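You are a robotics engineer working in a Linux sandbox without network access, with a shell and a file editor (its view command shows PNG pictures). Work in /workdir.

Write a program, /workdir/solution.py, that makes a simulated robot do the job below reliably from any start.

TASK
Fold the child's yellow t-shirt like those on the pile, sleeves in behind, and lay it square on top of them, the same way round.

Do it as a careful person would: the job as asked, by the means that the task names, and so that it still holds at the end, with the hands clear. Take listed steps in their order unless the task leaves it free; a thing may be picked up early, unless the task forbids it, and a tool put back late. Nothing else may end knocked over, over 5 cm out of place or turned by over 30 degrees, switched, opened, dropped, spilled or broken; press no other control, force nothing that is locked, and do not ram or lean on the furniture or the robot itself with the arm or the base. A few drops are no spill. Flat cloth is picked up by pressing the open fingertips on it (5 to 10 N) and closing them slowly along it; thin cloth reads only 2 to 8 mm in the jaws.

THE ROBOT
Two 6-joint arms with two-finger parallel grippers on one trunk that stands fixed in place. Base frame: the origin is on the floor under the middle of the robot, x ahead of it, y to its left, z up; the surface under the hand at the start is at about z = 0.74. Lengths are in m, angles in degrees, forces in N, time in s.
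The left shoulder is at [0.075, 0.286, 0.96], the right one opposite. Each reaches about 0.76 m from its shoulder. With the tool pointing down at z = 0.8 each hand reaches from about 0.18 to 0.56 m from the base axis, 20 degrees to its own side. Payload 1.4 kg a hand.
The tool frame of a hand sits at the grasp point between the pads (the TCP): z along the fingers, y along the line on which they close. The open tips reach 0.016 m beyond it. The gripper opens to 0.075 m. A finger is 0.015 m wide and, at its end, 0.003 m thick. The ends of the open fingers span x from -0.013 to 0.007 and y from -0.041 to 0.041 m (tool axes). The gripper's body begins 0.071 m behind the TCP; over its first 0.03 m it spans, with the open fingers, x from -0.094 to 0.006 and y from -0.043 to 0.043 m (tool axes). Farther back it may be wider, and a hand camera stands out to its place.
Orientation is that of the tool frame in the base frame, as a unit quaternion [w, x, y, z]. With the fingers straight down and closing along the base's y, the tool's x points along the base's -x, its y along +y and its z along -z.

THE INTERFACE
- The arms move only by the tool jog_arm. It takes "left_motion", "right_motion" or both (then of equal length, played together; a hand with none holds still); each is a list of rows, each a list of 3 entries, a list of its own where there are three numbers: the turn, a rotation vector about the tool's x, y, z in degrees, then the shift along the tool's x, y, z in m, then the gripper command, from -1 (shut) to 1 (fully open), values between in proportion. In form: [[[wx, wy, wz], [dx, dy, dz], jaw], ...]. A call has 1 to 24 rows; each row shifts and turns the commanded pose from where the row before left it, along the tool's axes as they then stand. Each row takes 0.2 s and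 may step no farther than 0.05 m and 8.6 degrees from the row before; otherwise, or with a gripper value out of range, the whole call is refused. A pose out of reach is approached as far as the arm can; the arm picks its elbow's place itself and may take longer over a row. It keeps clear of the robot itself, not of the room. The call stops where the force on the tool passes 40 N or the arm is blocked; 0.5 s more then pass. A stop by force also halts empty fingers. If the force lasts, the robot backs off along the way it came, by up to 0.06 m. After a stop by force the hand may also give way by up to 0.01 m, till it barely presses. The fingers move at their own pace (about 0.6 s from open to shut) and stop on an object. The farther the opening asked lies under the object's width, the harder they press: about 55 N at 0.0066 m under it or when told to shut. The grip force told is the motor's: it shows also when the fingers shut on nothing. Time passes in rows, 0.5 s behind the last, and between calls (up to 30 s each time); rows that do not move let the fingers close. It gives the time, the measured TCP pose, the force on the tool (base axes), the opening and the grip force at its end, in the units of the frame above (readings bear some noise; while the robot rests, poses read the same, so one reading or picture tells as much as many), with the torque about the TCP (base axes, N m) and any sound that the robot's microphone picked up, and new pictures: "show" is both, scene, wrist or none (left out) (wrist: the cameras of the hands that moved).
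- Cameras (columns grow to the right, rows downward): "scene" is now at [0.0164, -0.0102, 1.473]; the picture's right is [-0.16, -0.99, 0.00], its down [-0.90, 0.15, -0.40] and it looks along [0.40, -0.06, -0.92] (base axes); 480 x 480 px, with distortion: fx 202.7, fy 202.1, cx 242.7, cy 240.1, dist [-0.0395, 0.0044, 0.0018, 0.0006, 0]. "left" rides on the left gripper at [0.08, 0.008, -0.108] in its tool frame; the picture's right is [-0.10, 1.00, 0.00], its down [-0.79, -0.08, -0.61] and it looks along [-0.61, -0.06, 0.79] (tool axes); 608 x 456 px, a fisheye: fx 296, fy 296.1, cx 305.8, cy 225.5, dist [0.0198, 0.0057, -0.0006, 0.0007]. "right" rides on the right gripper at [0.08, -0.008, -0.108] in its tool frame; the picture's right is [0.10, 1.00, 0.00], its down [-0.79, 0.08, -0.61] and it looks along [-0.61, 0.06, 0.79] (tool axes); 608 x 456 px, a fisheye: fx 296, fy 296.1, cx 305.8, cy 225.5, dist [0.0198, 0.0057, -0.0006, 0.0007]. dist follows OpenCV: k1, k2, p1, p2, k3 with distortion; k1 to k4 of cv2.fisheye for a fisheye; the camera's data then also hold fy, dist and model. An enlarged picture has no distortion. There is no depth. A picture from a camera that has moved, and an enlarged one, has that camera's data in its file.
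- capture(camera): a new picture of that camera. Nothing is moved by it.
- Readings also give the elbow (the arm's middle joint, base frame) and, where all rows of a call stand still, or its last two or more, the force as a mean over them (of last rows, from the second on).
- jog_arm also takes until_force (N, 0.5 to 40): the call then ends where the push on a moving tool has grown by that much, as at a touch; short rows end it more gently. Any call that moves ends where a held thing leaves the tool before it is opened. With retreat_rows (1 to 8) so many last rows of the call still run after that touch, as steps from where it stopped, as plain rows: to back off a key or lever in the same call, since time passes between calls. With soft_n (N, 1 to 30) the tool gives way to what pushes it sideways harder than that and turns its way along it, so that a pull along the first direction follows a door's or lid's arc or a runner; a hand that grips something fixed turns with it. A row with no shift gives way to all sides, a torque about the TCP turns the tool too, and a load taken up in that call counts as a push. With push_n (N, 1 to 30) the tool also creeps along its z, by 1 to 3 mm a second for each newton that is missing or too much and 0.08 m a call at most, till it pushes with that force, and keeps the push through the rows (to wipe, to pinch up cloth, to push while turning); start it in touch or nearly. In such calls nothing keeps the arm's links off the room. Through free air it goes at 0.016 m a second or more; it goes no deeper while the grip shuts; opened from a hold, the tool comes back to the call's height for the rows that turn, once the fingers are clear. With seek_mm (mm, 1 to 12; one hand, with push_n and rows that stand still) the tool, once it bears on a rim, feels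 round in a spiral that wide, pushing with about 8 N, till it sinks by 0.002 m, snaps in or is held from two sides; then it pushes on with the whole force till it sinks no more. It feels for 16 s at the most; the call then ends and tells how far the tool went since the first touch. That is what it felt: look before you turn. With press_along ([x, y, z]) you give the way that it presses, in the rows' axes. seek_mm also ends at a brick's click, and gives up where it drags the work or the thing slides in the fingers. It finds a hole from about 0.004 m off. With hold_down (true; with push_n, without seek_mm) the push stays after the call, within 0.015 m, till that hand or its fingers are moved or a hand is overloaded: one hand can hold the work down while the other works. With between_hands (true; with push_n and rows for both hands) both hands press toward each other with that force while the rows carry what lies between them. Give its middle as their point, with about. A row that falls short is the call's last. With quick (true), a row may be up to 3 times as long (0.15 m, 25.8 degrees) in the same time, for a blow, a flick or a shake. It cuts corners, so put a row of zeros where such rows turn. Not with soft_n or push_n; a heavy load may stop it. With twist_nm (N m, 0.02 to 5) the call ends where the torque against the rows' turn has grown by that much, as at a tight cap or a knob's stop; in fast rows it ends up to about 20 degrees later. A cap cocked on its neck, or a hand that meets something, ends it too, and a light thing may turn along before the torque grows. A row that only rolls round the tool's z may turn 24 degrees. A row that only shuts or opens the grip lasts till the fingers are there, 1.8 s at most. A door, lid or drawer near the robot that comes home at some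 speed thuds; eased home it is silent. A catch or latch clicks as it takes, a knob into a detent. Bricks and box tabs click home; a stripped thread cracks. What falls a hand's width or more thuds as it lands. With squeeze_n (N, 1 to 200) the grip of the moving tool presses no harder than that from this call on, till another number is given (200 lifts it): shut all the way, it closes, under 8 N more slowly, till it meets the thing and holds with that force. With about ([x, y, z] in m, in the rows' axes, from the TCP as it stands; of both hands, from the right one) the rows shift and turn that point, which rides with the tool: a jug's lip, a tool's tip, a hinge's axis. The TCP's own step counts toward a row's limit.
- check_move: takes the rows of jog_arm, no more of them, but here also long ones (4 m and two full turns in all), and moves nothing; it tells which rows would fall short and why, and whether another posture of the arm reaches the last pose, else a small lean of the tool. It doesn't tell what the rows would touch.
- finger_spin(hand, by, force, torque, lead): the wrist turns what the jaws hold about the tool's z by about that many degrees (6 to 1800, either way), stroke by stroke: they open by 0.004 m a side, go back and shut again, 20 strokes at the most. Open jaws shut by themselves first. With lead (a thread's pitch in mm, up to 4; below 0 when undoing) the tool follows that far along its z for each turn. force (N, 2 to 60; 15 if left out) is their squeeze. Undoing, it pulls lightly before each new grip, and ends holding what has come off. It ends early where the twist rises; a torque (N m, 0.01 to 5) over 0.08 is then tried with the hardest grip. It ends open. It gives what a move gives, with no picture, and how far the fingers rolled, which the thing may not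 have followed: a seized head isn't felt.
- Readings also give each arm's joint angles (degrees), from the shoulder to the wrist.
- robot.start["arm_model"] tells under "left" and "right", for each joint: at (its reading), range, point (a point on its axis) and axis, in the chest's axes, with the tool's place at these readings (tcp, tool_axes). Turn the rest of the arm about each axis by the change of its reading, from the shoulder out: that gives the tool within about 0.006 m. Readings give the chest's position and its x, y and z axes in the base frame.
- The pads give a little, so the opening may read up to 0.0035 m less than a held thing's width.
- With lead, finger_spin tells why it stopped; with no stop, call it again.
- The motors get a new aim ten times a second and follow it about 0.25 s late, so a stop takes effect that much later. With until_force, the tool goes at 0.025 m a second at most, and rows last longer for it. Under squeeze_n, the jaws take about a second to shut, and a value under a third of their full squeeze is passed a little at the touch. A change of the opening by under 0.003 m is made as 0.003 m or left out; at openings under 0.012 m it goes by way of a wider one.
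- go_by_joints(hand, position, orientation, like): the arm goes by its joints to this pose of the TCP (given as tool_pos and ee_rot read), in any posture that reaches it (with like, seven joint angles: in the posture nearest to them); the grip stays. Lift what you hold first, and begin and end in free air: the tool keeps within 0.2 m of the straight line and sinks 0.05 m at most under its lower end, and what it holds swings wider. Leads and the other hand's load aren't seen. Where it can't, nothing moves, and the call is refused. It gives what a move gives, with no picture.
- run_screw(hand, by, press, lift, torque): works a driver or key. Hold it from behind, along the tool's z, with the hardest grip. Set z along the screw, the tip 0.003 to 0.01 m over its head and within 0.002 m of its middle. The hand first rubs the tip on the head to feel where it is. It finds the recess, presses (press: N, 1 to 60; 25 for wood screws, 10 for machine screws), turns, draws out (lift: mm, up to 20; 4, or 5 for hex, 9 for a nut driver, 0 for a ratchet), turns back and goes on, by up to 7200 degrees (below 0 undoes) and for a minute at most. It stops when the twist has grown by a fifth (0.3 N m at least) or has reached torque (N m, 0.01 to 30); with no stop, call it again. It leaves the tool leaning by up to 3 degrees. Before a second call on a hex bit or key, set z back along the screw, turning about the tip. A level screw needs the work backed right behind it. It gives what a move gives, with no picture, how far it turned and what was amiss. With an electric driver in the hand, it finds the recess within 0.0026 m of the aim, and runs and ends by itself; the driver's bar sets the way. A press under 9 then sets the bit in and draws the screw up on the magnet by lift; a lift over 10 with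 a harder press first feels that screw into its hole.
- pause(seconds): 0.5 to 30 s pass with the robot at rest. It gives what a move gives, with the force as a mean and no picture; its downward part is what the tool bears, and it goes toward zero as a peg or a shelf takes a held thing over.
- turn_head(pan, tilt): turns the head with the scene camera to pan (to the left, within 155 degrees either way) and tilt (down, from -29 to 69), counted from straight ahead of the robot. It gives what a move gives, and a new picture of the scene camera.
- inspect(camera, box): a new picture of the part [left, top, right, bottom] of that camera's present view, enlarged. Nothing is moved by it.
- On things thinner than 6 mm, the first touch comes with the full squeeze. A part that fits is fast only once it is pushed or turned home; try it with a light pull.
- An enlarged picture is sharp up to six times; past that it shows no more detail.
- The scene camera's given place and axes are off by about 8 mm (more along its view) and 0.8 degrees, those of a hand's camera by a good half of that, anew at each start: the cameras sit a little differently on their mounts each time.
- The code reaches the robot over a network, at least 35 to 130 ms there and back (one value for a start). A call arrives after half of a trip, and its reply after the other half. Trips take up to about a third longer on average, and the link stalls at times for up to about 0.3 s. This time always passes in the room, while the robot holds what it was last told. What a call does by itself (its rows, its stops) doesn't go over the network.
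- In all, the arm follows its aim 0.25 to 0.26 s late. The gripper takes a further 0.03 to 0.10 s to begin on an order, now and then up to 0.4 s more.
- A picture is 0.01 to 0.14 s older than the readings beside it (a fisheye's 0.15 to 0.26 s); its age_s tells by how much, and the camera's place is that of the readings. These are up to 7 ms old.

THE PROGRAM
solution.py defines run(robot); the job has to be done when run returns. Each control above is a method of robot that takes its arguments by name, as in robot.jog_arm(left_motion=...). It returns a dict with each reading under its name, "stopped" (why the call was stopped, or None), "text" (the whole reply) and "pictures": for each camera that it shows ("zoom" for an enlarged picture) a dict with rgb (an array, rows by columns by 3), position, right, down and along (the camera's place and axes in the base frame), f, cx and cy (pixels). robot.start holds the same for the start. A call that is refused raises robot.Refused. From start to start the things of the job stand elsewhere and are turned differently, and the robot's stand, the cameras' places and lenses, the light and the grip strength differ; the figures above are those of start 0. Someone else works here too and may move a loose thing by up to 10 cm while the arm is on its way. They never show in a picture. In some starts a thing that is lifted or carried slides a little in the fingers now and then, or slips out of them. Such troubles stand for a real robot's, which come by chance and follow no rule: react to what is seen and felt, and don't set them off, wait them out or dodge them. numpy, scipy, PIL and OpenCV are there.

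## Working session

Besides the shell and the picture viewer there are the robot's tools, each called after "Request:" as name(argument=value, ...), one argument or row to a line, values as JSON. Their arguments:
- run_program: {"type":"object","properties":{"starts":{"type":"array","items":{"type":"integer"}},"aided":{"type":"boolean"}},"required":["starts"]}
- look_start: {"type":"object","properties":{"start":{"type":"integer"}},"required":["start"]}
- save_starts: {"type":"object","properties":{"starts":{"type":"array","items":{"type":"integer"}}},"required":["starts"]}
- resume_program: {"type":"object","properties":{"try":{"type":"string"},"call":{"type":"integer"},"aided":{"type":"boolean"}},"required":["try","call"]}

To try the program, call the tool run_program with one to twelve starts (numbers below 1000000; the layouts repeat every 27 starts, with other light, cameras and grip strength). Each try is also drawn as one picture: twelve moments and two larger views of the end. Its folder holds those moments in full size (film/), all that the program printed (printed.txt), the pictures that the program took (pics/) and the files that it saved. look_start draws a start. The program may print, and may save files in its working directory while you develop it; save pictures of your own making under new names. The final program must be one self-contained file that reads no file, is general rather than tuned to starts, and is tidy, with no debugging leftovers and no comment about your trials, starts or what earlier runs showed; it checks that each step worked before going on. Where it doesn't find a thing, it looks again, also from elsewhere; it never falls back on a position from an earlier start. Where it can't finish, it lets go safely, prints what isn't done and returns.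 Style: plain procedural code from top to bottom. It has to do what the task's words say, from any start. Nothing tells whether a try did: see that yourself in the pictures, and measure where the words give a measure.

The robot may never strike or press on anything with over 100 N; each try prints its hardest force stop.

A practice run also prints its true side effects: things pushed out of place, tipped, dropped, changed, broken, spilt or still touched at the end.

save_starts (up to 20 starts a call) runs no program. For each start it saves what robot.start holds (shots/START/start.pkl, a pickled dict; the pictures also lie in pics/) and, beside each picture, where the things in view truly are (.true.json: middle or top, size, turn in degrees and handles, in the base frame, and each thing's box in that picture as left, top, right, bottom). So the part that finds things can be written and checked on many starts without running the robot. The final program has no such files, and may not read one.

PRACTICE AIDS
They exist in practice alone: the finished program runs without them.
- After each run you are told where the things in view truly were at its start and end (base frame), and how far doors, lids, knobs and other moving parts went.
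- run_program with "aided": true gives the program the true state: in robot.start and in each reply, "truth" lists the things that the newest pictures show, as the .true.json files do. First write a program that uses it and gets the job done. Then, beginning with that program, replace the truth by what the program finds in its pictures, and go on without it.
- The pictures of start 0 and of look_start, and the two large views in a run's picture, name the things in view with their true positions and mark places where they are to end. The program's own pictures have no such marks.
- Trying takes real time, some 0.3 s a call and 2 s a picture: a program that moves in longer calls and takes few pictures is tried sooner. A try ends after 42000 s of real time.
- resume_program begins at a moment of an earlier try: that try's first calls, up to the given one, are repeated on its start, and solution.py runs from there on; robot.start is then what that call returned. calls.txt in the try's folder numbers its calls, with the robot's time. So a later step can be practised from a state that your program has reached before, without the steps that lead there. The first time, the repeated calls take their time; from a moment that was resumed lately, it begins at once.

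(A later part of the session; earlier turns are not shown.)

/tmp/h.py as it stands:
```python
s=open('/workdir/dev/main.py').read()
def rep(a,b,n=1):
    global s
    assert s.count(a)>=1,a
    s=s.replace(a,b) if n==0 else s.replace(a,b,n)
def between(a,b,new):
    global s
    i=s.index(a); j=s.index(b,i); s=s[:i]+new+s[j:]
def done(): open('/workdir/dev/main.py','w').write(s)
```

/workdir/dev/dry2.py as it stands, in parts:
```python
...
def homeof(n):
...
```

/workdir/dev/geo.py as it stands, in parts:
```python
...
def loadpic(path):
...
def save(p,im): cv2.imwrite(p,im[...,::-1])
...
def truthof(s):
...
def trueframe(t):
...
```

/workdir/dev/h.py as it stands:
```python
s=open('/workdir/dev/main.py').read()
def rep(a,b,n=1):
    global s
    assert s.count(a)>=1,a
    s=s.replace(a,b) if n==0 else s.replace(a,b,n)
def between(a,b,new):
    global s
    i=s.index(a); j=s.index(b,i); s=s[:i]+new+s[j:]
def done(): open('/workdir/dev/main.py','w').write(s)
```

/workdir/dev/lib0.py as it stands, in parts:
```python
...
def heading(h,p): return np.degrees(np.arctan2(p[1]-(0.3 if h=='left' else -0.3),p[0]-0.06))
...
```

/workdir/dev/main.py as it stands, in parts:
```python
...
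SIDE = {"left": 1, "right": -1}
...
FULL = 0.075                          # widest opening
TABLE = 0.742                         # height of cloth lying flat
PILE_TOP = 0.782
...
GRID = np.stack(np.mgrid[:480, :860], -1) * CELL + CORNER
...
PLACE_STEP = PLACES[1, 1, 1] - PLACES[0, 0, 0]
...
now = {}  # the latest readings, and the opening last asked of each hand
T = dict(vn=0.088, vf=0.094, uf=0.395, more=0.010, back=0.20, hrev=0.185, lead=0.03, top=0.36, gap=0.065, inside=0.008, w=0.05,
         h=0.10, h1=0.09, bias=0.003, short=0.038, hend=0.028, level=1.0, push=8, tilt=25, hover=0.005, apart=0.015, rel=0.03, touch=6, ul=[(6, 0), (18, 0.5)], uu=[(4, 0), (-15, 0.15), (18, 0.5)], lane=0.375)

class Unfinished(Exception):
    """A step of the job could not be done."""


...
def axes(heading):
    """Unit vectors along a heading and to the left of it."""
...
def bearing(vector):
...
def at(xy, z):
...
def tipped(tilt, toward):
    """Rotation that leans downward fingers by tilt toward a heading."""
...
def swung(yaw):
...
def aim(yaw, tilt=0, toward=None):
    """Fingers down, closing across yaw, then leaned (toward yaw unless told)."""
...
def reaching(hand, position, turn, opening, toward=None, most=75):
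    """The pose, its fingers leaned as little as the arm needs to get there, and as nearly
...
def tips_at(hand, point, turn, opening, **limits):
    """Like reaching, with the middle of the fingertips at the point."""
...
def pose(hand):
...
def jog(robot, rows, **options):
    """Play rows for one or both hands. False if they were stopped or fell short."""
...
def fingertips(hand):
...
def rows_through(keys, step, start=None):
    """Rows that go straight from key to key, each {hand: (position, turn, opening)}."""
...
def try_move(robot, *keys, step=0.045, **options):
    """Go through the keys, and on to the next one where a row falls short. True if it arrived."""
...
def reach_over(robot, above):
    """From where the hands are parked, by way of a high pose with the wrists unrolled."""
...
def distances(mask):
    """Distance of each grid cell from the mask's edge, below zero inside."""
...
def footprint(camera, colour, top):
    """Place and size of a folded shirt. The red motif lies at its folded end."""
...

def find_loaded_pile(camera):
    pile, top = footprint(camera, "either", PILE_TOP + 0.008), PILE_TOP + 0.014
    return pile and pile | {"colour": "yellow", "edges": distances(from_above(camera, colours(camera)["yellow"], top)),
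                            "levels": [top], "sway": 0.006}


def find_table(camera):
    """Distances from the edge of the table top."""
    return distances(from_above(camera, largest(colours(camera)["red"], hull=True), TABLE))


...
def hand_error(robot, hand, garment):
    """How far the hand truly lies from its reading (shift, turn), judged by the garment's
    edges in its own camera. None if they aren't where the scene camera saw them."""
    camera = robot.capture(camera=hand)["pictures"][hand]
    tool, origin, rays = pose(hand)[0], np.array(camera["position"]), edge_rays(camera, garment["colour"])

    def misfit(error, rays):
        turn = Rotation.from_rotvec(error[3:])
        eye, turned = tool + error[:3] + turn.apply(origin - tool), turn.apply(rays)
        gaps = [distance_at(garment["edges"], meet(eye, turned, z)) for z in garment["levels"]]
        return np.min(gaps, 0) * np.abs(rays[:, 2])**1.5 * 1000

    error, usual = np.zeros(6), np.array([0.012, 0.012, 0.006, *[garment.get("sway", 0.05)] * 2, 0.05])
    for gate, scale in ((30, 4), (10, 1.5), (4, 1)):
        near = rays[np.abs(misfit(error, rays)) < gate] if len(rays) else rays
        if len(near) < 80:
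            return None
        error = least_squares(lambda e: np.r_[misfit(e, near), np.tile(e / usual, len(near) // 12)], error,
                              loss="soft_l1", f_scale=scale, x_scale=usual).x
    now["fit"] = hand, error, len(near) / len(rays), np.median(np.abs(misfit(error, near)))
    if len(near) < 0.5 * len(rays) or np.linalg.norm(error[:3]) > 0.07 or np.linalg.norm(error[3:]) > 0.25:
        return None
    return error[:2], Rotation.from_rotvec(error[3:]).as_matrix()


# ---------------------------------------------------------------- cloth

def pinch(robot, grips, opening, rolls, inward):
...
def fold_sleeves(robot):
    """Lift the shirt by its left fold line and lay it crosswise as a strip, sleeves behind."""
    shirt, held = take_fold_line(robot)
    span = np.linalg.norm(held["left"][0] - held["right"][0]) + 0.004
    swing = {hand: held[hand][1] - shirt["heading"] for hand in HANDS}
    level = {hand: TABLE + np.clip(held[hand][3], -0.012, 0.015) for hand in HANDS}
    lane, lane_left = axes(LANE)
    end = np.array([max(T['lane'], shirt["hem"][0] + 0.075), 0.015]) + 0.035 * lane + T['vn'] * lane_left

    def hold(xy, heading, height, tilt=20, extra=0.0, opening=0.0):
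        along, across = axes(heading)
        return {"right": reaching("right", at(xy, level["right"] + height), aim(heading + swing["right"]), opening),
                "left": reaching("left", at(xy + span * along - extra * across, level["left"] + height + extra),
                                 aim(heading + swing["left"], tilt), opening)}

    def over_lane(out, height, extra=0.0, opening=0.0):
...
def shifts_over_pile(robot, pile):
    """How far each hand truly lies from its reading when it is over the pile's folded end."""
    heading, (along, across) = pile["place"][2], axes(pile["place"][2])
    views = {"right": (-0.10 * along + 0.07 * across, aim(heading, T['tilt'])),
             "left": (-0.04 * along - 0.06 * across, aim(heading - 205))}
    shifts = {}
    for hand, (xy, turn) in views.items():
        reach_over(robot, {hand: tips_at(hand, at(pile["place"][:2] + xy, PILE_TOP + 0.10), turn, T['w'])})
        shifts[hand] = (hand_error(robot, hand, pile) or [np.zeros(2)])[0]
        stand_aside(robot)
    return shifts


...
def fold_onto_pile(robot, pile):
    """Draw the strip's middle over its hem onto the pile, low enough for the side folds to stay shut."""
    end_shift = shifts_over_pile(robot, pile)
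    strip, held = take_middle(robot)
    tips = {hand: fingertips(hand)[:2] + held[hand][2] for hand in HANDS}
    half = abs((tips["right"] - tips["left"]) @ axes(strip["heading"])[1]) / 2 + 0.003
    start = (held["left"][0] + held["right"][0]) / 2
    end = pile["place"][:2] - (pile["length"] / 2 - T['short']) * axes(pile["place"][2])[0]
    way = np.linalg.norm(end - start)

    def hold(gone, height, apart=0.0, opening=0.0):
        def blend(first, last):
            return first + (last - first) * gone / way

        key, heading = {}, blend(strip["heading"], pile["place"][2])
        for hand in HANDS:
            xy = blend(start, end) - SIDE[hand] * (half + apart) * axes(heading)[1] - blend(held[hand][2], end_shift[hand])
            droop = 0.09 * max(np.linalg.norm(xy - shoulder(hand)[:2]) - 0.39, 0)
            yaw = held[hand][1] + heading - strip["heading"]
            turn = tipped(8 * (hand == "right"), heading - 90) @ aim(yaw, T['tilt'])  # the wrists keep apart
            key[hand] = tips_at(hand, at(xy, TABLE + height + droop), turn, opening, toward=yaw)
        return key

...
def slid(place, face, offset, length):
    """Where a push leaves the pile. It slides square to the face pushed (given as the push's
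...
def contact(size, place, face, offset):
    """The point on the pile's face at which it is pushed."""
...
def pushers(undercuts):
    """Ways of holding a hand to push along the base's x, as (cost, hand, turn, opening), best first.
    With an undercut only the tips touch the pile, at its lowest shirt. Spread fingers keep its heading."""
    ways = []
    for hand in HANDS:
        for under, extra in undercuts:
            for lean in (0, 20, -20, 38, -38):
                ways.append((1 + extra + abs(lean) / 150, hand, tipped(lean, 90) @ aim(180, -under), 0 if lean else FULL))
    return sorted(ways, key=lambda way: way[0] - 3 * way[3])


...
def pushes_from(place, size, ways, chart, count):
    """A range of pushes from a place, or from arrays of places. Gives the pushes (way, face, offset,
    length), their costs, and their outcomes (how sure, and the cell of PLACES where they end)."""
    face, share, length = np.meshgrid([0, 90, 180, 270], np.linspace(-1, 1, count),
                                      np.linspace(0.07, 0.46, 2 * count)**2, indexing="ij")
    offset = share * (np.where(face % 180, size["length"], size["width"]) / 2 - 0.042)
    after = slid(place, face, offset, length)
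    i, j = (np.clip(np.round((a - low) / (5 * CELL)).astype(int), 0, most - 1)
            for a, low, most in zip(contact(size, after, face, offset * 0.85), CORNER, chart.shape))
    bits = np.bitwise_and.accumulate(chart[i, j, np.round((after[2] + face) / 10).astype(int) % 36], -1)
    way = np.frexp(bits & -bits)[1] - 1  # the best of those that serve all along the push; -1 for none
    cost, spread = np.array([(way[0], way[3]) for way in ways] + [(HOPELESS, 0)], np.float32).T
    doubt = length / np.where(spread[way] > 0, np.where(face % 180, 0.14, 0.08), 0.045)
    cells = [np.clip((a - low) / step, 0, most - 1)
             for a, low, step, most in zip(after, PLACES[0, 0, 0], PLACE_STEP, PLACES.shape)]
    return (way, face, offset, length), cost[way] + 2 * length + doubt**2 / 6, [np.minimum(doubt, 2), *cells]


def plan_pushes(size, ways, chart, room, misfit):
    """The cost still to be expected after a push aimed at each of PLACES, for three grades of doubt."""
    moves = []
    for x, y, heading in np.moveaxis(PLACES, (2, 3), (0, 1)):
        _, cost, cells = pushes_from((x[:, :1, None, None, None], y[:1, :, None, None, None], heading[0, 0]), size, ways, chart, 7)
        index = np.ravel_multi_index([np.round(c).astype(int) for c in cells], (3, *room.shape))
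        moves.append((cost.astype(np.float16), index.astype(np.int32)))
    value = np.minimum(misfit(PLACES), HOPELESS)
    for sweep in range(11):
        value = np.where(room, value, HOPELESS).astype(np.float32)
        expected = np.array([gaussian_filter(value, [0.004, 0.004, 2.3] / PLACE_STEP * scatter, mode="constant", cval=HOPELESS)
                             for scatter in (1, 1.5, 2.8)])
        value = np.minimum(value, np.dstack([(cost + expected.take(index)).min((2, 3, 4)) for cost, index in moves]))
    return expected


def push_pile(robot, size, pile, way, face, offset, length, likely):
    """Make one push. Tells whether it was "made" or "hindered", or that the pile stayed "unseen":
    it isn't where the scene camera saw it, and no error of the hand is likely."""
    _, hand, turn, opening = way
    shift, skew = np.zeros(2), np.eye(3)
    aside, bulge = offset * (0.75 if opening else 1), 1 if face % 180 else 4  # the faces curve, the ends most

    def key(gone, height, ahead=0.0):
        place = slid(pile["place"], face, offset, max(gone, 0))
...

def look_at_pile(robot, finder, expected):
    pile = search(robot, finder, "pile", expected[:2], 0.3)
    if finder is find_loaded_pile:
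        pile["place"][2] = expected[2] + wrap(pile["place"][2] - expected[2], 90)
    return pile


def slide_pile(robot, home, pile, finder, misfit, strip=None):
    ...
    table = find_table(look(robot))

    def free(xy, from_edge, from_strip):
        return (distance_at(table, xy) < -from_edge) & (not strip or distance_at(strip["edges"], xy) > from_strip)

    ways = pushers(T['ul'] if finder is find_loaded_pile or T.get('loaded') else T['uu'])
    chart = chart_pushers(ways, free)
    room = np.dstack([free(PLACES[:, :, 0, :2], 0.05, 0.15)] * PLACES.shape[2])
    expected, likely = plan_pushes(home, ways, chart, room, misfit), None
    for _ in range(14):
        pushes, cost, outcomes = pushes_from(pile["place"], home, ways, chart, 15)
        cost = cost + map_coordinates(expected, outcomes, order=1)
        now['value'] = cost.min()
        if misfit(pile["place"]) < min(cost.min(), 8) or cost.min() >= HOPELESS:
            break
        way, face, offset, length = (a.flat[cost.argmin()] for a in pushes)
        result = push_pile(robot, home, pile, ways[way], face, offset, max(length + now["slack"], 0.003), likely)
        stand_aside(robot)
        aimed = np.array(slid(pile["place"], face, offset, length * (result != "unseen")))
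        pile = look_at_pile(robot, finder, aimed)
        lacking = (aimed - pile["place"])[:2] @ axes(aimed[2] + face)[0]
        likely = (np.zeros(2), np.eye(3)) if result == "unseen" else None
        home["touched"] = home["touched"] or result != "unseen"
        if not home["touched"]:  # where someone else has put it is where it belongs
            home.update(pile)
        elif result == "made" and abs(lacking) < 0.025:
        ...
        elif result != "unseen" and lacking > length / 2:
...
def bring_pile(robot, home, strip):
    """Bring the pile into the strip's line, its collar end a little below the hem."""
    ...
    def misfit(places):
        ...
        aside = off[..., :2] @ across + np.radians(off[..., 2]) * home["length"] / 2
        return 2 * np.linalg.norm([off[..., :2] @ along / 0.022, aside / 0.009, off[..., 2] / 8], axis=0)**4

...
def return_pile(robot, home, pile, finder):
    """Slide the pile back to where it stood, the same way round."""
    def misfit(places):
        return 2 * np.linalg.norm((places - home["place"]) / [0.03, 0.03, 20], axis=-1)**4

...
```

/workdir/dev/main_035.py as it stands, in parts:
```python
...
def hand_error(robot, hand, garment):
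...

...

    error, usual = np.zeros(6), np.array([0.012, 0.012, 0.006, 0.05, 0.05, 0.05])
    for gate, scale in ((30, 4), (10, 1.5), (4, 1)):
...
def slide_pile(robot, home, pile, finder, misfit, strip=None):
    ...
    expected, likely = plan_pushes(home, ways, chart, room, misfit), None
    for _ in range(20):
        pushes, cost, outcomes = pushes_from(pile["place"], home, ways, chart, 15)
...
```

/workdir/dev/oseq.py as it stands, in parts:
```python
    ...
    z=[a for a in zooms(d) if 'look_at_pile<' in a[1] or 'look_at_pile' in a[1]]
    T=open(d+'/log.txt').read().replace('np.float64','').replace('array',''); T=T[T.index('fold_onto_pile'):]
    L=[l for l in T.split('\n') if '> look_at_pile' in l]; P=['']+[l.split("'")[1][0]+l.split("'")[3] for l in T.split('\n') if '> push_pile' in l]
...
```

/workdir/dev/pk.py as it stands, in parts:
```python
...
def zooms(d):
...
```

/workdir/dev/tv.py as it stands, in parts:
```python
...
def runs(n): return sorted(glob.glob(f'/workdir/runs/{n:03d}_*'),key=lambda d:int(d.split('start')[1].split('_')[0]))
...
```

View /tmp/a.png

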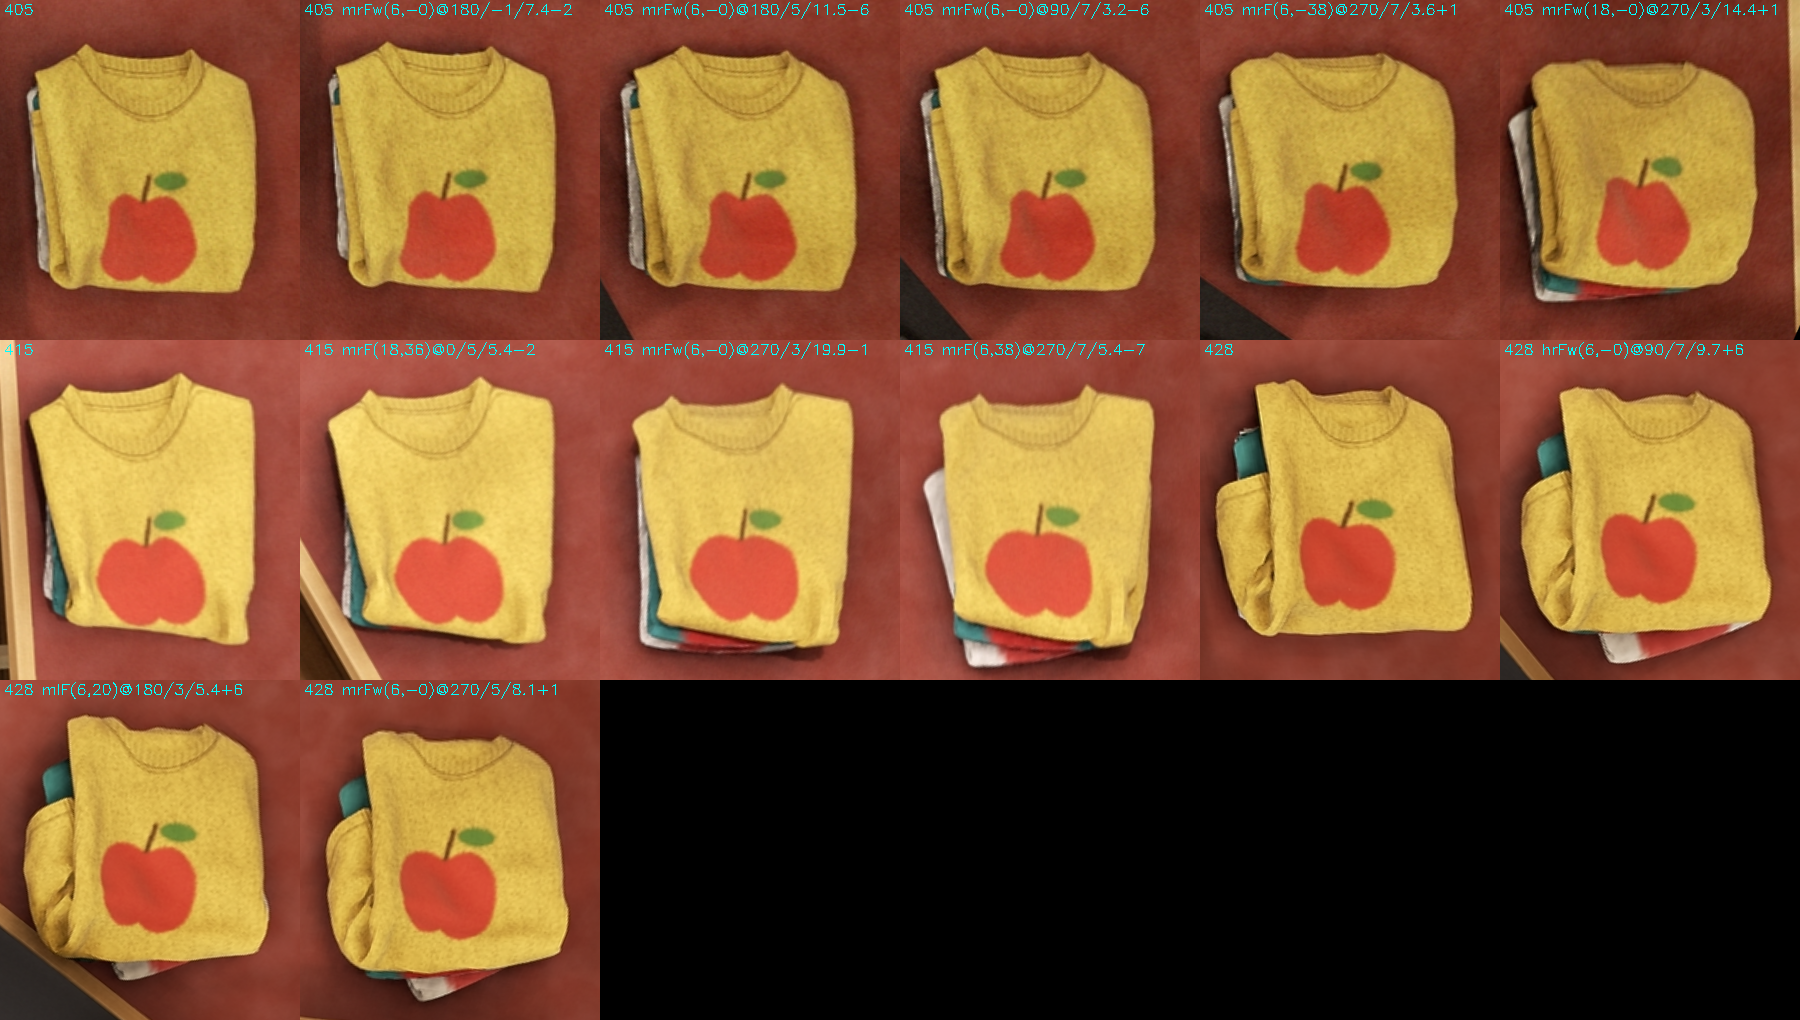

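```bash
cd /workdir; grep -B12 -A1 "#178 jog" runs/036_start407/log.txt | grep -v "^#\|l p=" | cut -c1-120 | sed 's/  */ /g'; echo; grep -B14 -A1 "#229 jog" runs/036_start428/log.txt | grep -v "^#\|l p=" | cut -c1-120 | sed 's/  */ /g'; echo; python3 - <<'E'
import re,glob,numpy as np
from collections import defaultdict
st=defaultdict(list)
for f in sorted(glob.glob('/workdir/runs/036*/log.txt')):
    rows=[];ph=0
    for l in open(f):
        if l.startswith('#'): tag=l
        if 'fold_onto' in l: ph=1
        if l.startswith('     ') and ' e=' in l and 'push_pile<' in tag and 'reach_over' not in tag:
            v=[float(x) for x in re.findall(r'-?\d+\.?\d*',l)]; rows.append((v[2],v[9],v[10],v[11]))
        if '> push_pile' in l and rows:
            w=l.split("'")[3]; k=(ph,w.split('@')[0].split(',')[0],'lean' if 'w' not in w else ''); A=np.array(rows); rows=[]
            if len(A)>4: st[k].append([A[1,0],A[1,3],A[2,0]-A[1,0],A[2,3],A[3:-1,3].max(),np.hypot(A[2:-1,1],A[2:-1,2]).max(),(A[3:-1,0]-A[1,0]).max()])
np.set_printoptions(precision=3,suppress=True,linewidth=200)
print('touch z, Fz | dz1, Fz1 | max Fz later, max Fh, max dz')
for k,v in sorted(st.items()): v=np.array(v); print(k,len(v),np.median(v,0),np.percentile(v,90,axis=0))
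E
```

```text
 > hand_error ('right', 'ok', (array([ 1., -5., 3.]), array([-0. , 0.1, -3.1]), array([0.84, 0.79])))
 r p=[ 0.457 -0.136 0.779] e=[-11. -3. 1.] rot=[-0. 2. 1.] F=[-3.1, -2.4, 1.7] w=74.9
 r p=[ 0.469 -0.131 0.757] e=[1. 1. 2.] rot=[-0. -1. -0.] F=[0.7, 2.3, 1.8] w=74.9
 r p=[ 0.457 -0.157 0.762] e=[-4. -2. -0.] rot=[-0. 1. 0.] F=[2.6, 0.9, -0.7] w=74.9
 r p=[ 0.417 -0.217 0.763] e=[-8. -0. 1.] rot=[-0. 2. -1.] F=[1.4, 4.2, 4.3] w=74.9
 r p=[ 0.406 -0.274 0.763] e=[ 8. 10. -2.] rot=[ 3. -1. 1.] F=[-5.1, 10.4, 15.0] w=74.5
 r p=[ 0.405 -0.284 0.765] e=[17. 72. -1.] rot=[ 5. -1. -9.] F=[-1.8, 3.4, 4.4] w=74.9

 r p=[ 0.494 -0.279 0.784] e=[-59. -2. 6.] rot=[-0. 10. -0.] F=[-1.5, -0.2, -0.1] w=75.0
 r p=[ 0.556 -0.279 0.847] e=[ 4. -2. -0.] rot=[-0. -1. -0.] F=[-3.0, -0.4, 0.5] w=75.0
 r p=[ 0.571 -0.28 0.781] e=[-5. 2. 4.] rot=[ 0. 1. -0.] F=[-0.6, 0.6, 0.8] w=75.0
 r p=[ 0.575 -0.279 0.763] e=[-1. 2. 8.] rot=[ 0. 0. -0.] F=[4.3, 1.1, 5.8] w=74.8
 r p=[ 0.537 -0.274 0.769] e=[ 7. -0. 0.] rot=[ 0. -2. 0.] F=[-2.4, -0.9, 1.6] w=75.0
 r p=[ 0.431 -0.288 0.768] e=[-16. -1. -0.] rot=[-0. 4. 1.] F=[1.9, -0.6, -1.2] w=75.0
 r p=[ 0.381 -0.272 0.772] e=[31. -7. 4.] rot=[-2. -7. 1.] F=[6.9, -10.4, 29.7] w=74.5
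 r p=[ 0.373 -0.262 0.778] e=[35. -4. 4.] rot=[-1. -7. -1.] F=[-2.2, 0.7, 8.3] w=75.0

touch z, Fz | dz1, Fz1 | max Fz later, max Fh, max dz
(0, 'lFw(4', '') 1 [0.764 4.2   0.003 0.2   1.4   3.606 0.006] [0.764 4.2   0.003 0.2   1.4   3.606 0.006]
(0, 'rF(-15', 'lean') 2 [ 0.757  3.55   0.001 -0.5    1.1    4.068  0.01 ] [ 0.761  4.07   0.001 -0.34   1.42   4.299  0.013]
(0, 'rF(4', 'lean') 3 [ 0.754  1.4    0.002 -0.3    0.3    2.159  0.006] [ 0.756  1.72   0.005 -0.14   1.26   3.68   0.012]
(0, 'rFw(-15', '') 12 [ 0.76   3.65   0.003 -0.95   0.75   3.637  0.007] [ 0.766  4.27   0.004 -0.12   1.77   4.251  0.011]
(0, 'rFw(4', '') 50 [ 0.759  2.8    0.003 -0.9   -0.25   2.977  0.006] [0.761 4.8   0.005 2.59  1.31  5.303 0.007]
(1, 'lF(6', 'lean') 1 [ 0.757  0.8    0.    -1.3    1.8    3.712  0.009] [ 0.757  0.8    0.    -1.3    1.8    3.712  0.009]
(1, 'rF(18', 'lean') 1 [ 0.755  3.5    0.     5.3   -0.9    6.986  0.003] [ 0.755  3.5    0.     5.3   -0.9    6.986  0.003]
(1, 'rF(6', 'lean') 15 [ 0.757  1.7    0.003 -0.4    1.3    2.47   0.006] [0.762 2.72  0.004 0.52  3.42  4.713 0.011]
(1, 'rFw(18', '') 2 [ 0.756  3.45   0.004 -0.6   14.35  10.251  0.01 ] [ 0.757  4.77   0.005 -0.52  14.87  11.317  0.012]
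(1, 'rFw(6', '') 49 [ 0.758  3.1    0.003 -0.6    0.2    3.306  0.006] [0.764 5.22  0.005 4.64  1.62  6.346 0.009]
```

```bash
cd /workdir; cp dev/main.py dev/main_036.py; python3 - <<'E'
exec(open('/workdir/dev/h.py').read())
between('T = dict(','class Unfinished','''T = dict(vn=0.084, vf=0.086, uf=0.39, more=0.003, back=0.185, hrev=0.157, lead=0.03, top=0.36, gap=0.065, inside=0.008, w=0.05,
         h=0.10, h1=0.09, bias=0.02, short=0.038, hend=0.028, level=1.0, push=8, tilt=25, hover=0.008, apart=0.008, rel=0.025, touch=6,
         ul=[(10, 16, 0), (4, 10, 0.7)], uu=[(4, 4, 0), (-15, -15, 0.15), (14, 18, 0.5)], lane=0.39, scat=(1, 1.6), tol=[0.03, 0.03, 20], half=0.003)


''')
rep("0.075), 0.015]) + 0.035 * lane","0.075), 0.04]) + T['vn'] * lane_left * 0 + 0.0 * lane")
rep(" + T['vn'] * lane_left * 0 + 0.0 * lane + T['vn'] * lane_left"," + T['vn'] * lane_left")
between('def find_loaded_pile','def find_table','''def find_loaded_pile(camera):
    return footprint(camera, "either", PILE_TOP + 0.008)


''')
rep('''*[garment.get("sway", 0.05)] * 2, 0.05]''','''0.05, 0.05, 0.05]''')
rep('''        for under, extra in undercuts:
            for lean in (0, 20, -20, 38, -38):
                ways.append((1 + extra + abs(lean) / 150, hand, tipped(lean, 90) @ aim(180, -under), 0 if lean else FULL))''',
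'''        for upright, leaned, extra in undercuts:
            ways.append((1 + extra, hand, aim(180, -upright), FULL))
            ways += [(1 + extra + abs(lean) / 150, hand, tipped(lean, 90) @ aim(180, -leaned), 0) for lean in (20, -20, 38, -38)]''')
rep("np.linspace(0.07, 0.46, 2 * count)**2","np.linspace(0.11, 0.46, 2 * count)**2")
rep("def plan_pushes(size, ways, chart, room, misfit):","def plan_pushes(size, ways, chart, room, misfit, noise):")
rep("[0.004, 0.004, 2.3] / PLACE_STEP * scatter","[0.004, 0.004, 2.3] / PLACE_STEP * scatter * noise")
rep("plan_pushes(home, ways, chart, room, misfit)","plan_pushes(home, ways, chart, room, misfit, T['scat'][finder is find_loaded_pile])",0)
rep("[0.03, 0.03, 20]","T['tol']")
rep("for _ in range(14):","for _ in range(20):")
done()
E
cat > dev/mc.py <<'E'
import sys,time,json,numpy as np
sys.path.insert(0,'/workdir/dev')
from dry2 import homeof,truthof,trueframe,M
PLAN=M.plan_pushes; CHART=M.chart_pushers
def sim(n,phase,N=20,verbose=False):
    c,u,v=trueframe(truthof(n)['yellow t-shirt']); mid,hd=homeof(n); rng=np.random.default_rng(n)
    table=M.distances((M.GRID[...,0]>c[0]-0.03)&(M.GRID[...,1]>mid[1]-0.2)); M.look=lambda *a:None; M.find_table=lambda _:table; M.stand_aside=lambda r:None
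    hem=np.array([max(M.T['lane'],c[0]+0.075),0.015]); a,b=M.axes(87); d=M.GRID-hem
    strip={'hem':hem,'heading':87,'edges':M.distances((d@a>0)&(d@a<0.43)&(abs(d@b)<0.09))}
    goal=np.r_[hem-0.18*a,87]; cache={}
    def once(name,f):
        def g(*a):
            if name not in cache: cache[name]=f(*a)
            return cache[name].copy()
        return g
    M.plan_pushes=once('p',PLAN); M.chart_pushers=once('c',CHART); out=[]
    for k in range(N):
        home={'place':np.r_[mid,hd],'length':0.229,'width':0.189,'touched':True}
        P=[home['place'].copy() if phase=='i' else goal+rng.normal(size=3)*[0.012,0.015,4]]; ops=[]; s=1 if phase=='o' else 0.55
        M.now.update(slack=0.0); bias=rng.normal(size=2)*0.008*s
        def pp(robot,size,pile,way,face,offset,length,*a):
            nn,tt=M.axes(P[0][2]+face); L=max(length+rng.normal()*0.007*s+bias@nn,0); q=np.array(M.slid(P[0],face,offset+(rng.normal()*0.008*s+bias@tt)*(0.3 if way[3] else 1),L))
            g=min(L/0.03,1)*s; q[:2]+=tt*rng.normal()*(0.007+0.03*L)*g; turn=q[2]-P[0][2]
            q[2]+=g*rng.normal()*(4 if way[3] else 6)+turn*(rng.normal()*0.12-(0.15 if way[3] else -0.1))
            P[0]=q; ops.append(f"{way[1][0]}{'w' if way[3] else ''}{np.degrees(np.arcsin(way[2][0,2])):.0f}@{face}/{offset*100:.0f}/{length*100:.0f}({q[0]:.2f},{q[1]:.2f},{q[2]:.0f})"); return 'made'
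        M.push_pile=pp; M.search=lambda *a:dict(home,place=P[0]+rng.normal(size=3)*[0.001,0.001,0.5])
        try:
            if phase=='i': M.bring_pile(None,home,strip)
            else: M.return_pile(None,home,{'place':P[0]},M.find_loaded_pile)
            ok=True
        except M.Unfinished: ok=False
        e=P[0]-(goal if phase=='i' else np.r_[mid,hd]); out.append((len(ops),ok,np.hypot(*e[:2])*1000,abs(e[2]),sum('w' not in o for o in ops)))
        if verbose and (not ok or len(ops)>12): print('   ',ok,' '.join(ops))
    A=np.array(out,float); print(n,mid.round(2),round(hd),f'pushes {A[:,0].mean():.1f} max {A[:,0].max():.0f} leaned {A[:,4].mean():.1f} fail {1-A[:,1].mean():.2f} d {A[:,2].mean():.0f}/{A[:,2].max():.0f} turn {A[:,3].mean():.0f}/{A[:,3].max():.0f}',flush=True) if '-q' not in sys.argv else 0
    return A
if __name__=='__main__':
    for a in sys.argv[2:]:
        if '=' in a: k,v=a.split('='); M.T[k]=eval(v)
    ns=[int(a) for a in sys.argv[2:] if a.isdigit()] or range(27)
    A=np.vstack([sim(n,sys.argv[1],verbose='-v' in sys.argv) for n in ns])
    print('ALL',sys.argv[1:],f'pushes {A[:,0].mean():.2f} p95 {np.percentile(A[:,0],95)} leaned {A[:,4].mean():.2f} fail {1-A[:,1].mean():.3f} d {A[:,2].mean():.0f} >40: {(A[:,2]>40).mean():.3f} turn {A[:,3].mean():.0f} >25: {(A[:,3]>25).mean():.3f}')
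E
time python3 dev/mc.py o
```

```text
Traceback (most recent call last):
  File "/workdir/dev/mc.py", line 3, in <module>
    from dry2 import homeof,truthof,trueframe,M
  File "/workdir/dev/dry2.py", line 7, in <module>
    import main as M
  File "/workdir/dev/main.py", line 53, in <module>
    ul=[(10, 16, 0), (4, 10, 0.7)], uu=[(4, 4, 0), (-15, -15, 0.15), (14, 18, 0.5)], lane=0.39, scat=(1, 1.6), tol=T['tol'], half=0.003)
                                                                                                                   ^
NameError: name 'T' is not defined

real	0m0.839s
user	0m0.707s
sys	0m0.113s
```

```bash
cd /workdir; sed -i "s/tol=T\['tol'\], half/tol=[0.03, 0.03, 20], half/" dev/main.py; grep -n "T\['tol'\]\|end = np.array" dev/main.py; time python3 dev/mc.py o
```

```text
558:    end = np.array([max(T['lane'], shirt["hem"][0] + 0.075), 0.04]) + T['vn'] * lane_left
0 [ 0.41 -0.52] 10 pushes 4.7 max 7 leaned 1.1 fail 0.00 d 13/24 turn 8/15
1 [ 0.37 -0.4 ] -3 pushes 4.3 max 8 leaned 1.0 fail 0.00 d 15/34 turn 6/15
2 [ 0.43 -0.46] 29 pushes 5.0 max 9 leaned 1.7 fail 0.00 d 14/28 turn 8/20
3 [ 0.35 -0.46] 3 pushes 4.5 max 9 leaned 0.7 fail 0.05 d 28/273 turn 5/15
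4 [ 0.42 -0.44] -15 pushes 4.2 max 7 leaned 1.1 fail 0.00 d 15/24 turn 5/18
5 [ 0.44 -0.39] 25 pushes 4.2 max 6 leaned 0.9 fail 0.00 d 17/25 turn 5/16
6 [ 0.36 -0.46] -11 pushes 3.6 max 6 leaned 0.6 fail 0.00 d 14/26 turn 5/17
7 [ 0.39 -0.47] 2 pushes 3.9 max 6 leaned 0.5 fail 0.00 d 13/28 turn 6/19
8 [ 0.35 -0.42] 11 pushes 4.1 max 9 leaned 0.8 fail 0.00 d 15/24 turn 4/11
9 [ 0.39 -0.41] -4 pushes 4.2 max 13 leaned 0.8 fail 0.00 d 15/29 turn 7/17
10 [ 0.55 -0.33] -21 pushes 5.6 max 8 leaned 1.9 fail 0.00 d 17/32 turn 7/16
11 [ 0.41 -0.58] 20 pushes 6.2 max 14 leaned 2.0 fail 0.00 d 17/32 turn 13/19
12 [ 0.32 -0.52] -14 pushes 3.6 max 5 leaned 0.6 fail 0.00 d 14/26 turn 4/10
13 [ 0.42 -0.44] -11 pushes 4.3 max 10 leaned 0.8 fail 0.00 d 14/31 turn 5/12
14 [ 0.43 -0.3 ] 3 pushes 3.5 max 6 leaned 0.9 fail 0.00 d 13/30 turn 6/13
15 [ 0.38 -0.51] -7 pushes 4.8 max 10 leaned 1.1 fail 0.00 d 17/33 turn 6/17
16 [ 0.44 -0.54] -4 pushes 4.4 max 7 leaned 0.8 fail 0.00 d 16/31 turn 4/13
17 [ 0.53 -0.51] 8 pushes 5.2 max 7 leaned 1.3 fail 0.00 d 15/29 turn 3/6
18 [ 0.53 -0.52] -20 pushes 5.8 max 9 leaned 2.2 fail 0.00 d 15/27 turn 6/14
19 [ 0.54 -0.35] 25 pushes 4.5 max 7 leaned 1.6 fail 0.00 d 16/31 turn 5/15
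20 [ 0.37 -0.46] -5 pushes 4.5 max 9 leaned 1.1 fail 0.00 d 15/29 turn 7/15
21 [ 0.33 -0.38] 7 pushes 4.2 max 20 leaned 0.6 fail 0.05 d 28/270 turn 7/27
22 [ 0.36 -0.42] -23 pushes 3.9 max 7 leaned 0.9 fail 0.00 d 16/31 turn 6/17
23 [ 0.37 -0.26] 10 pushes 4.5 max 8 leaned 0.5 fail 0.00 d 16/29 turn 5/14
24 [ 0.41 -0.44] -24 pushes 4.2 max 7 leaned 1.3 fail 0.00 d 15/27 turn 5/13
25 [ 0.38 -0.39] -23 pushes 4.2 max 8 leaned 0.8 fail 0.00 d 15/28 turn 7/17
26 [ 0.47 -0.47] -25 pushes 5.2 max 9 leaned 1.1 fail 0.00 d 16/29 turn 6/19
ALL ['o'] pushes 4.51 p95 7.0 leaned 1.05 fail 0.004 d 16 >40: 0.004 turn 6 >25: 0.002
real	2m43.070s
user	2m35.066s
sys	0m6.588s
```

```bash
cd /workdir; python3 - <<'E'
exec(open('/workdir/dev/h.py').read())
rep(", tol=[0.03, 0.03, 20]","")
rep("[off[..., :2] @ along / 0.022, aside / 0.009, off[..., 2] / 8]","[off[..., :2] @ along / 0.025, aside / 0.011, off[..., 2] / 8]")
between('def push_pile(','def look_at_pile','''def push_pile(robot, size, pile, way, face, offset, length, error):
    """Make one push, given the hand's error or None to have it measured. Tells whether the push was
    "made" or "hindered", or that the pile stayed "unseen": it isn't where the scene camera saw it."""
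    _, hand, turn, opening = way
    shift, skew = error or (np.zeros(2), np.eye(3))
    aside, bulge = offset * (0.75 if opening else 1), 1 if face % 180 else 4  # the faces curve, the ends most

    def key(gone, height, ahead=0.0):
        place = slid(pile["place"], face, offset, max(gone, 0))
        ahead += min(gone, 0) - (0.009 if opening else 0.003) + bulge * aside**2 / 2 + 0.005 * (face == 180)
        xy = np.array(contact(size, place, face, aside)) + ahead * axes(place[2] + face)[0] - shift
        facing = skew.T @ swung(place[2] + face - np.degrees(bulge * aside)) @ turn
        return {hand: tips_at(hand, at(xy, height), facing, opening, most=20)}

    try:
        reach_over(robot, key(-0.04, TABLE + 0.11) if error else key(0, TABLE + 0.125, 0.03))
    except Unfinished:
        return "hindered"
    error = error or error_over_pile(robot, hand, pile)
    if not error:
        return "unseen"
    shift, skew = error
    for behind in (0.04, 0.065):
        # The tips feel for the table. If they land on the pile, they try farther back.
        made = try_move(robot, key(-behind, TABLE + 0.09), key(-behind, TABLE + 0.02), step=0.03)
        if made:
            jog(robot, rows_through([key(-behind, TABLE - 0.003)], 0.004), until_force=T['touch'])
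            made = fingertips(hand)[2] < TABLE + 0.022
        if made or not try_move(robot, key(-behind, TABLE + 0.09)):
            break
    # They ride just above it, below the second shirt, and higher if they drag. Each stage
    # starts from the measured pose, which takes up the arm's lag.
    height = min(fingertips(hand)[2], TABLE + 0.009) + T['hover']
    stops = [-behind, *np.linspace(-0.015, length - 0.008, 2 + int(length / 0.06)), length]
    for begin, end in zip(stops, stops[1:]):
        keys = [key(gone, height) for gone in np.linspace(begin, end, 3 + int((end - begin) / 0.018))[1:]]
        made = made and (jog(robot, rows_through(keys, 0.03), until_force=T['guard']) or bool(now["stopped"]))
        if now["stopped"] or now[hand + "_force"][2] > 4:
            height = min(height + 0.003, TABLE + 0.022)
    position, turn = pose(hand)
    back = -0.025 * axes(slid(pile["place"], face, offset, length)[2] + face)[0]
    back[0] = max(back[0], 0.29 - position[0])
    try_move(robot, *[{hand: reaching(hand, position + at(back, up), turn, opening, most=20)} for up in (0.012, 0.11)])
    return "made" if made else "hindered"


''')
rep('''# ---------------------------------------------------------------- cloth
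''','''def error_over_pile(robot, hand, pile):
    """Like hand_error, and kept for later."""
    error = hand_error(robot, hand, pile)
    if error:
        now[hand + "_errors"].append((error[0], bearing(error[1][:, 0])))
    return error


def usual_error(hand):
    """The mean of the hand's errors over the pile, in place and heading."""
    shifts, yaws = zip(*now[hand + "_errors"] or [(np.zeros(2), 0)])
    return np.mean(shifts, 0), swung(np.mean(yaws))


# ---------------------------------------------------------------- cloth
''')
rep('''shifts[hand] = (hand_error(robot, hand, pile) or [np.zeros(2)])[0]''','''shifts[hand] = (error_over_pile(robot, hand, pile) or usual_error(hand))[0]''')
rep('''    expected, likely = plan_pushes(home, ways, chart, room, misfit, T['scat'][finder is find_loaded_pile]), None
''','''    expected, result = plan_pushes(home, ways, chart, room, misfit, T['scat'][finder is find_loaded_pile]), None
''')
rep('''        result = push_pile(robot, home, pile, ways[way], face, offset, max(length + now["slack"], 0.003), likely)
''','''        # The yellow shirt's soft outline is no gauge for the hand's error.
        error = usual_error(ways[way][1]) if finder is find_loaded_pile or result == "unseen" else None
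        result = push_pile(robot, home, pile, ways[way], face, offset, length + now["slack"], error)
''')
rep('''        likely = (np.zeros(2), np.eye(3)) if result == "unseen" else None
''','')
rep("slack=0.0)","left_errors=[], right_errors=[], slack=0.0)")
rep("half=0.003)","half=0.003, guard=12)")
rep("/ 2 + 0.003\n","/ 2 + T['half']\n")
rep('''xy = blend(start, end) - SIDE[hand] * (half + apart) * axes(heading)[1] - blend(held[hand][2], end_shift[hand])''',
'''xy = blend(start, end) - SIDE[hand] * ([-0.003 * gone / way, half + apart] @ np.array(axes(heading))) - blend(held[hand][2], end_shift[hand])''')
done()
E
sed -i 's/M.now.update(slack=0.0)/M.now.update(slack=0.0,left_errors=[],right_errors=[])/' dev/mc.py; time python3 dev/mc.py i | awk 'NR%3==0 || /ALL/ || !/fail 0.00/'
```

```text
2 [ 0.43 -0.46] 29 pushes 4.4 max 7 leaned 0.3 fail 0.00 d 11/22 turn 2/6
5 [ 0.44 -0.39] 25 pushes 3.7 max 8 leaned 0.4 fail 0.00 d 10/21 turn 3/8
8 [ 0.35 -0.42] 11 pushes 4.0 max 7 leaned 0.9 fail 0.00 d 13/22 turn 3/8
11 [ 0.41 -0.58] 20 pushes 4.8 max 7 leaned 0.1 fail 0.00 d 10/20 turn 3/8
14 [ 0.43 -0.3 ] 3 pushes 3.5 max 7 leaned 0.1 fail 0.00 d 10/25 turn 3/8
17 [ 0.53 -0.51] 8 pushes 5.5 max 12 leaned 1.1 fail 0.00 d 12/24 turn 3/6
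20 [ 0.37 -0.46] -5 pushes 5.2 max 10 leaned 0.6 fail 0.00 d 10/20 turn 3/7
23 [ 0.37 -0.26] 10 pushes 4.8 max 6 leaned 0.6 fail 0.00 d 10/17 turn 3/7
26 [ 0.47 -0.47] -25 pushes 4.8 max 14 leaned 0.0 fail 0.00 d 12/23 turn 3/7
ALL ['i'] pushes 4.59 p95 7.0 leaned 0.55 fail 0.000 d 10 >40: 0.000 turn 3 >25: 0.000
real	2m48.580s
user	2m41.050s
sys	0m7.199s
```

```bash
cd /workdir; sed -i "s/0.075), 0.04\]) + T/0.075), 0.028]) + T/" dev/main.py; for s in 405 407 408 409 411 413 414 415 423 424 428 429; do echo $s $(awk '/shifts_over_pile/{f=1} /carry_cloth<fold_onto/{f=0} f' runs/036_start$s/log.txt | grep "> hand_error" | sed -e 's/array//g; s/np.float64//g; s/[(),]//g; s/  */ /g; s/> hand_error//; s/\.\([] ]\)/\1/g' | tr -d "'" | sed 's/ok //; s/right/R/; s/left/L/'); done; python3 - <<'E'
import sys; sys.path.insert(0,'/workdir/dev')
from pk import *
ims=[]
for d in runs(36):
    if d[-3:] not in ('405','414','428','411'): continue
    z=zooms(d); k=[i for i,(f,l,seen) in enumerate(z) if any('carry_cloth<fold_onto_pile' in s for s in seen)][0]
    a=int(z[k-1][0].split('/')[-1][:3]); fs=[f for f in sorted(glob.glob(d+'/pics/*t.png')) if int(f.split('/')[-1][:3])>a][:2]
    ims.append(np.vstack([cv2.resize(loadpic(f)['rgb'],None,fx=0.7,fy=0.7) for f in fs]))
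save('/tmp/a.png',np.hstack(ims))
E
```

```text
405 R [11 10 3] [ 2.3 -4.7 3.6] [0.97 1.04] L [13 14 5] [-0.7 -1.8 -1.6] [1 0.77] L [24 23 10] [-1.7 -4.7 -3.2] [0.84 0.96] R BAD [ -2 -117 2] [ 3.1 -4.4 4.7] [0.91 0.63] L [24 22 4] [-2.7 -3.5 -2.4] [0.82 0.82] R [ 3 42 4] [ 1.8 -4.6 2.2] [0.98 0.42]
407 R [13 0 -7] [ 1.8 7 -0.8] [0.95 0.91] L [ 14 16 -11] [-0.7 0.7 6.6] [0.99 0.59] L [17 4 -3] [0.4 3.4 4.7] [0.91 0.99] R [ 31 -32 -21] [-5.7 6.6 -1.1] [1 0.42]
408 R [ 2 7 -5] [2.2 0.7 0 ] [0.96 0.92] L [ -4 14 -26] [2.5 0.9 4 ] [0.98 0.63] L [ -8 -4 -11] [-1.7 2.7 3.8] [0.83 0.72] R [ -2 -29 -6] [-0.9 1.6 -1.1] [0.84 0.38]
409 R [ 9 -23 -0] [ 0.7 -0.3 3.2] [0.92 1.02] L [ 4 -1 -7] [-0.4 -1.4 1.3] [1 0.66] L [ 1 -21 -5] [-1.8 0.7 0.1] [0.94 0.94] R [ 5 -55 -0] [-1.5 0.4 3 ] [0.94 0.36]
411 R [ 3 1 -5] [ 0.9 2.3 -1.4] [0.83 1.13] L [ 1 22 -7] [ 1.7 -1 0.8] [1 0.63] L [ 4 10 2] [ 0.3 -0 -1.3] [0.86 0.55] R [ 7 -17 -5] [-1.6 0.9 -1.9] [0.97 0.3 ]
413 R [ 0 -20 -1] [ 0.8 0.5 -1 ] [0.91 1 ] L [ -6 -19 -0] [-4.1 -2.2 1.4] [0.88 0.8 ] L [ -3 -10 -7] [-0.4 -3.1 -0.3] [0.93 0.73] R [ -5 -39 -1] [-1.2 0.8 -1.6] [0.95 0.48]
414 R [15 -8 -2] [ 1.1 1.1 -0.5] [0.93 0.97] L [17 18 -1] [ 0.2 -0.9 -0.3] [1 0.76] L [12 8 1] [-2.7 -1.2 0.1] [0.91 0.86] R [ 9 5 -2] [ 0.1 0.5 -1.9] [0.98 0.32]
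415 R [ 18 -13 3] [ 4.3 -1.7 2.3] [0.91 1.25] L [ 4 15 6] [-1.6 -0.7 4.8] [1 0.61] L [20 32 -1] [1.1 3.7 2.1] [0.91 1.07] R [ 9 -15 -3] [-1 -0.8 1.3] [0.91 0.35]
423 R [-0 -7 0] [ 4.5 -0.4 0.7] [0.97 1.21] L [-0 7 1] [ 0 -2.1 -0 ] [1 0.58] L [ 21 3 -12] [-0.9 4.1 -2 ] [0.92 0.7 ] R [ 14 -35 -6] [-1.9 1.4 0.1] [0.98 0.33]
424 R [-4 2 -5] [1.2 0.7 2.4] [0.96 1.04] L [-8 -1 -2] [-1.5 -2.8 -0.7] [1 0.7] L [ 7 2 -9] [-2.2 -1.7 -1.6] [0.97 0.93] R [ 8 -3 -10] [-3.2 0.4 1 ] [0.83 0.44]
428 R [ 17 -17 0] [4.5 5.7 0.3] [0.93 1.21] L [21 1 5] [-1.1 -2.5 1.3] [0.88 0.66] L [16 6 10] [ 0.1 -3.8 -0.3] [0.85 0.76] R [ 12 -11 -17] [-4.2 0.2 -0.3] [0.75 0.46]
429 R [13 -8 1] [ 2.3 -2.7 0 ] [0.96 1.09] L [ 5 -8 21] [-5.5 -1.7 2.4] [1 0.72] L [30 14 -3] [-2.1 -0.1 1.9] [0.92 0.91] R [ 10 -27 -1] [-0.7 -2.2 -1.6] [0.99 0.41]
```

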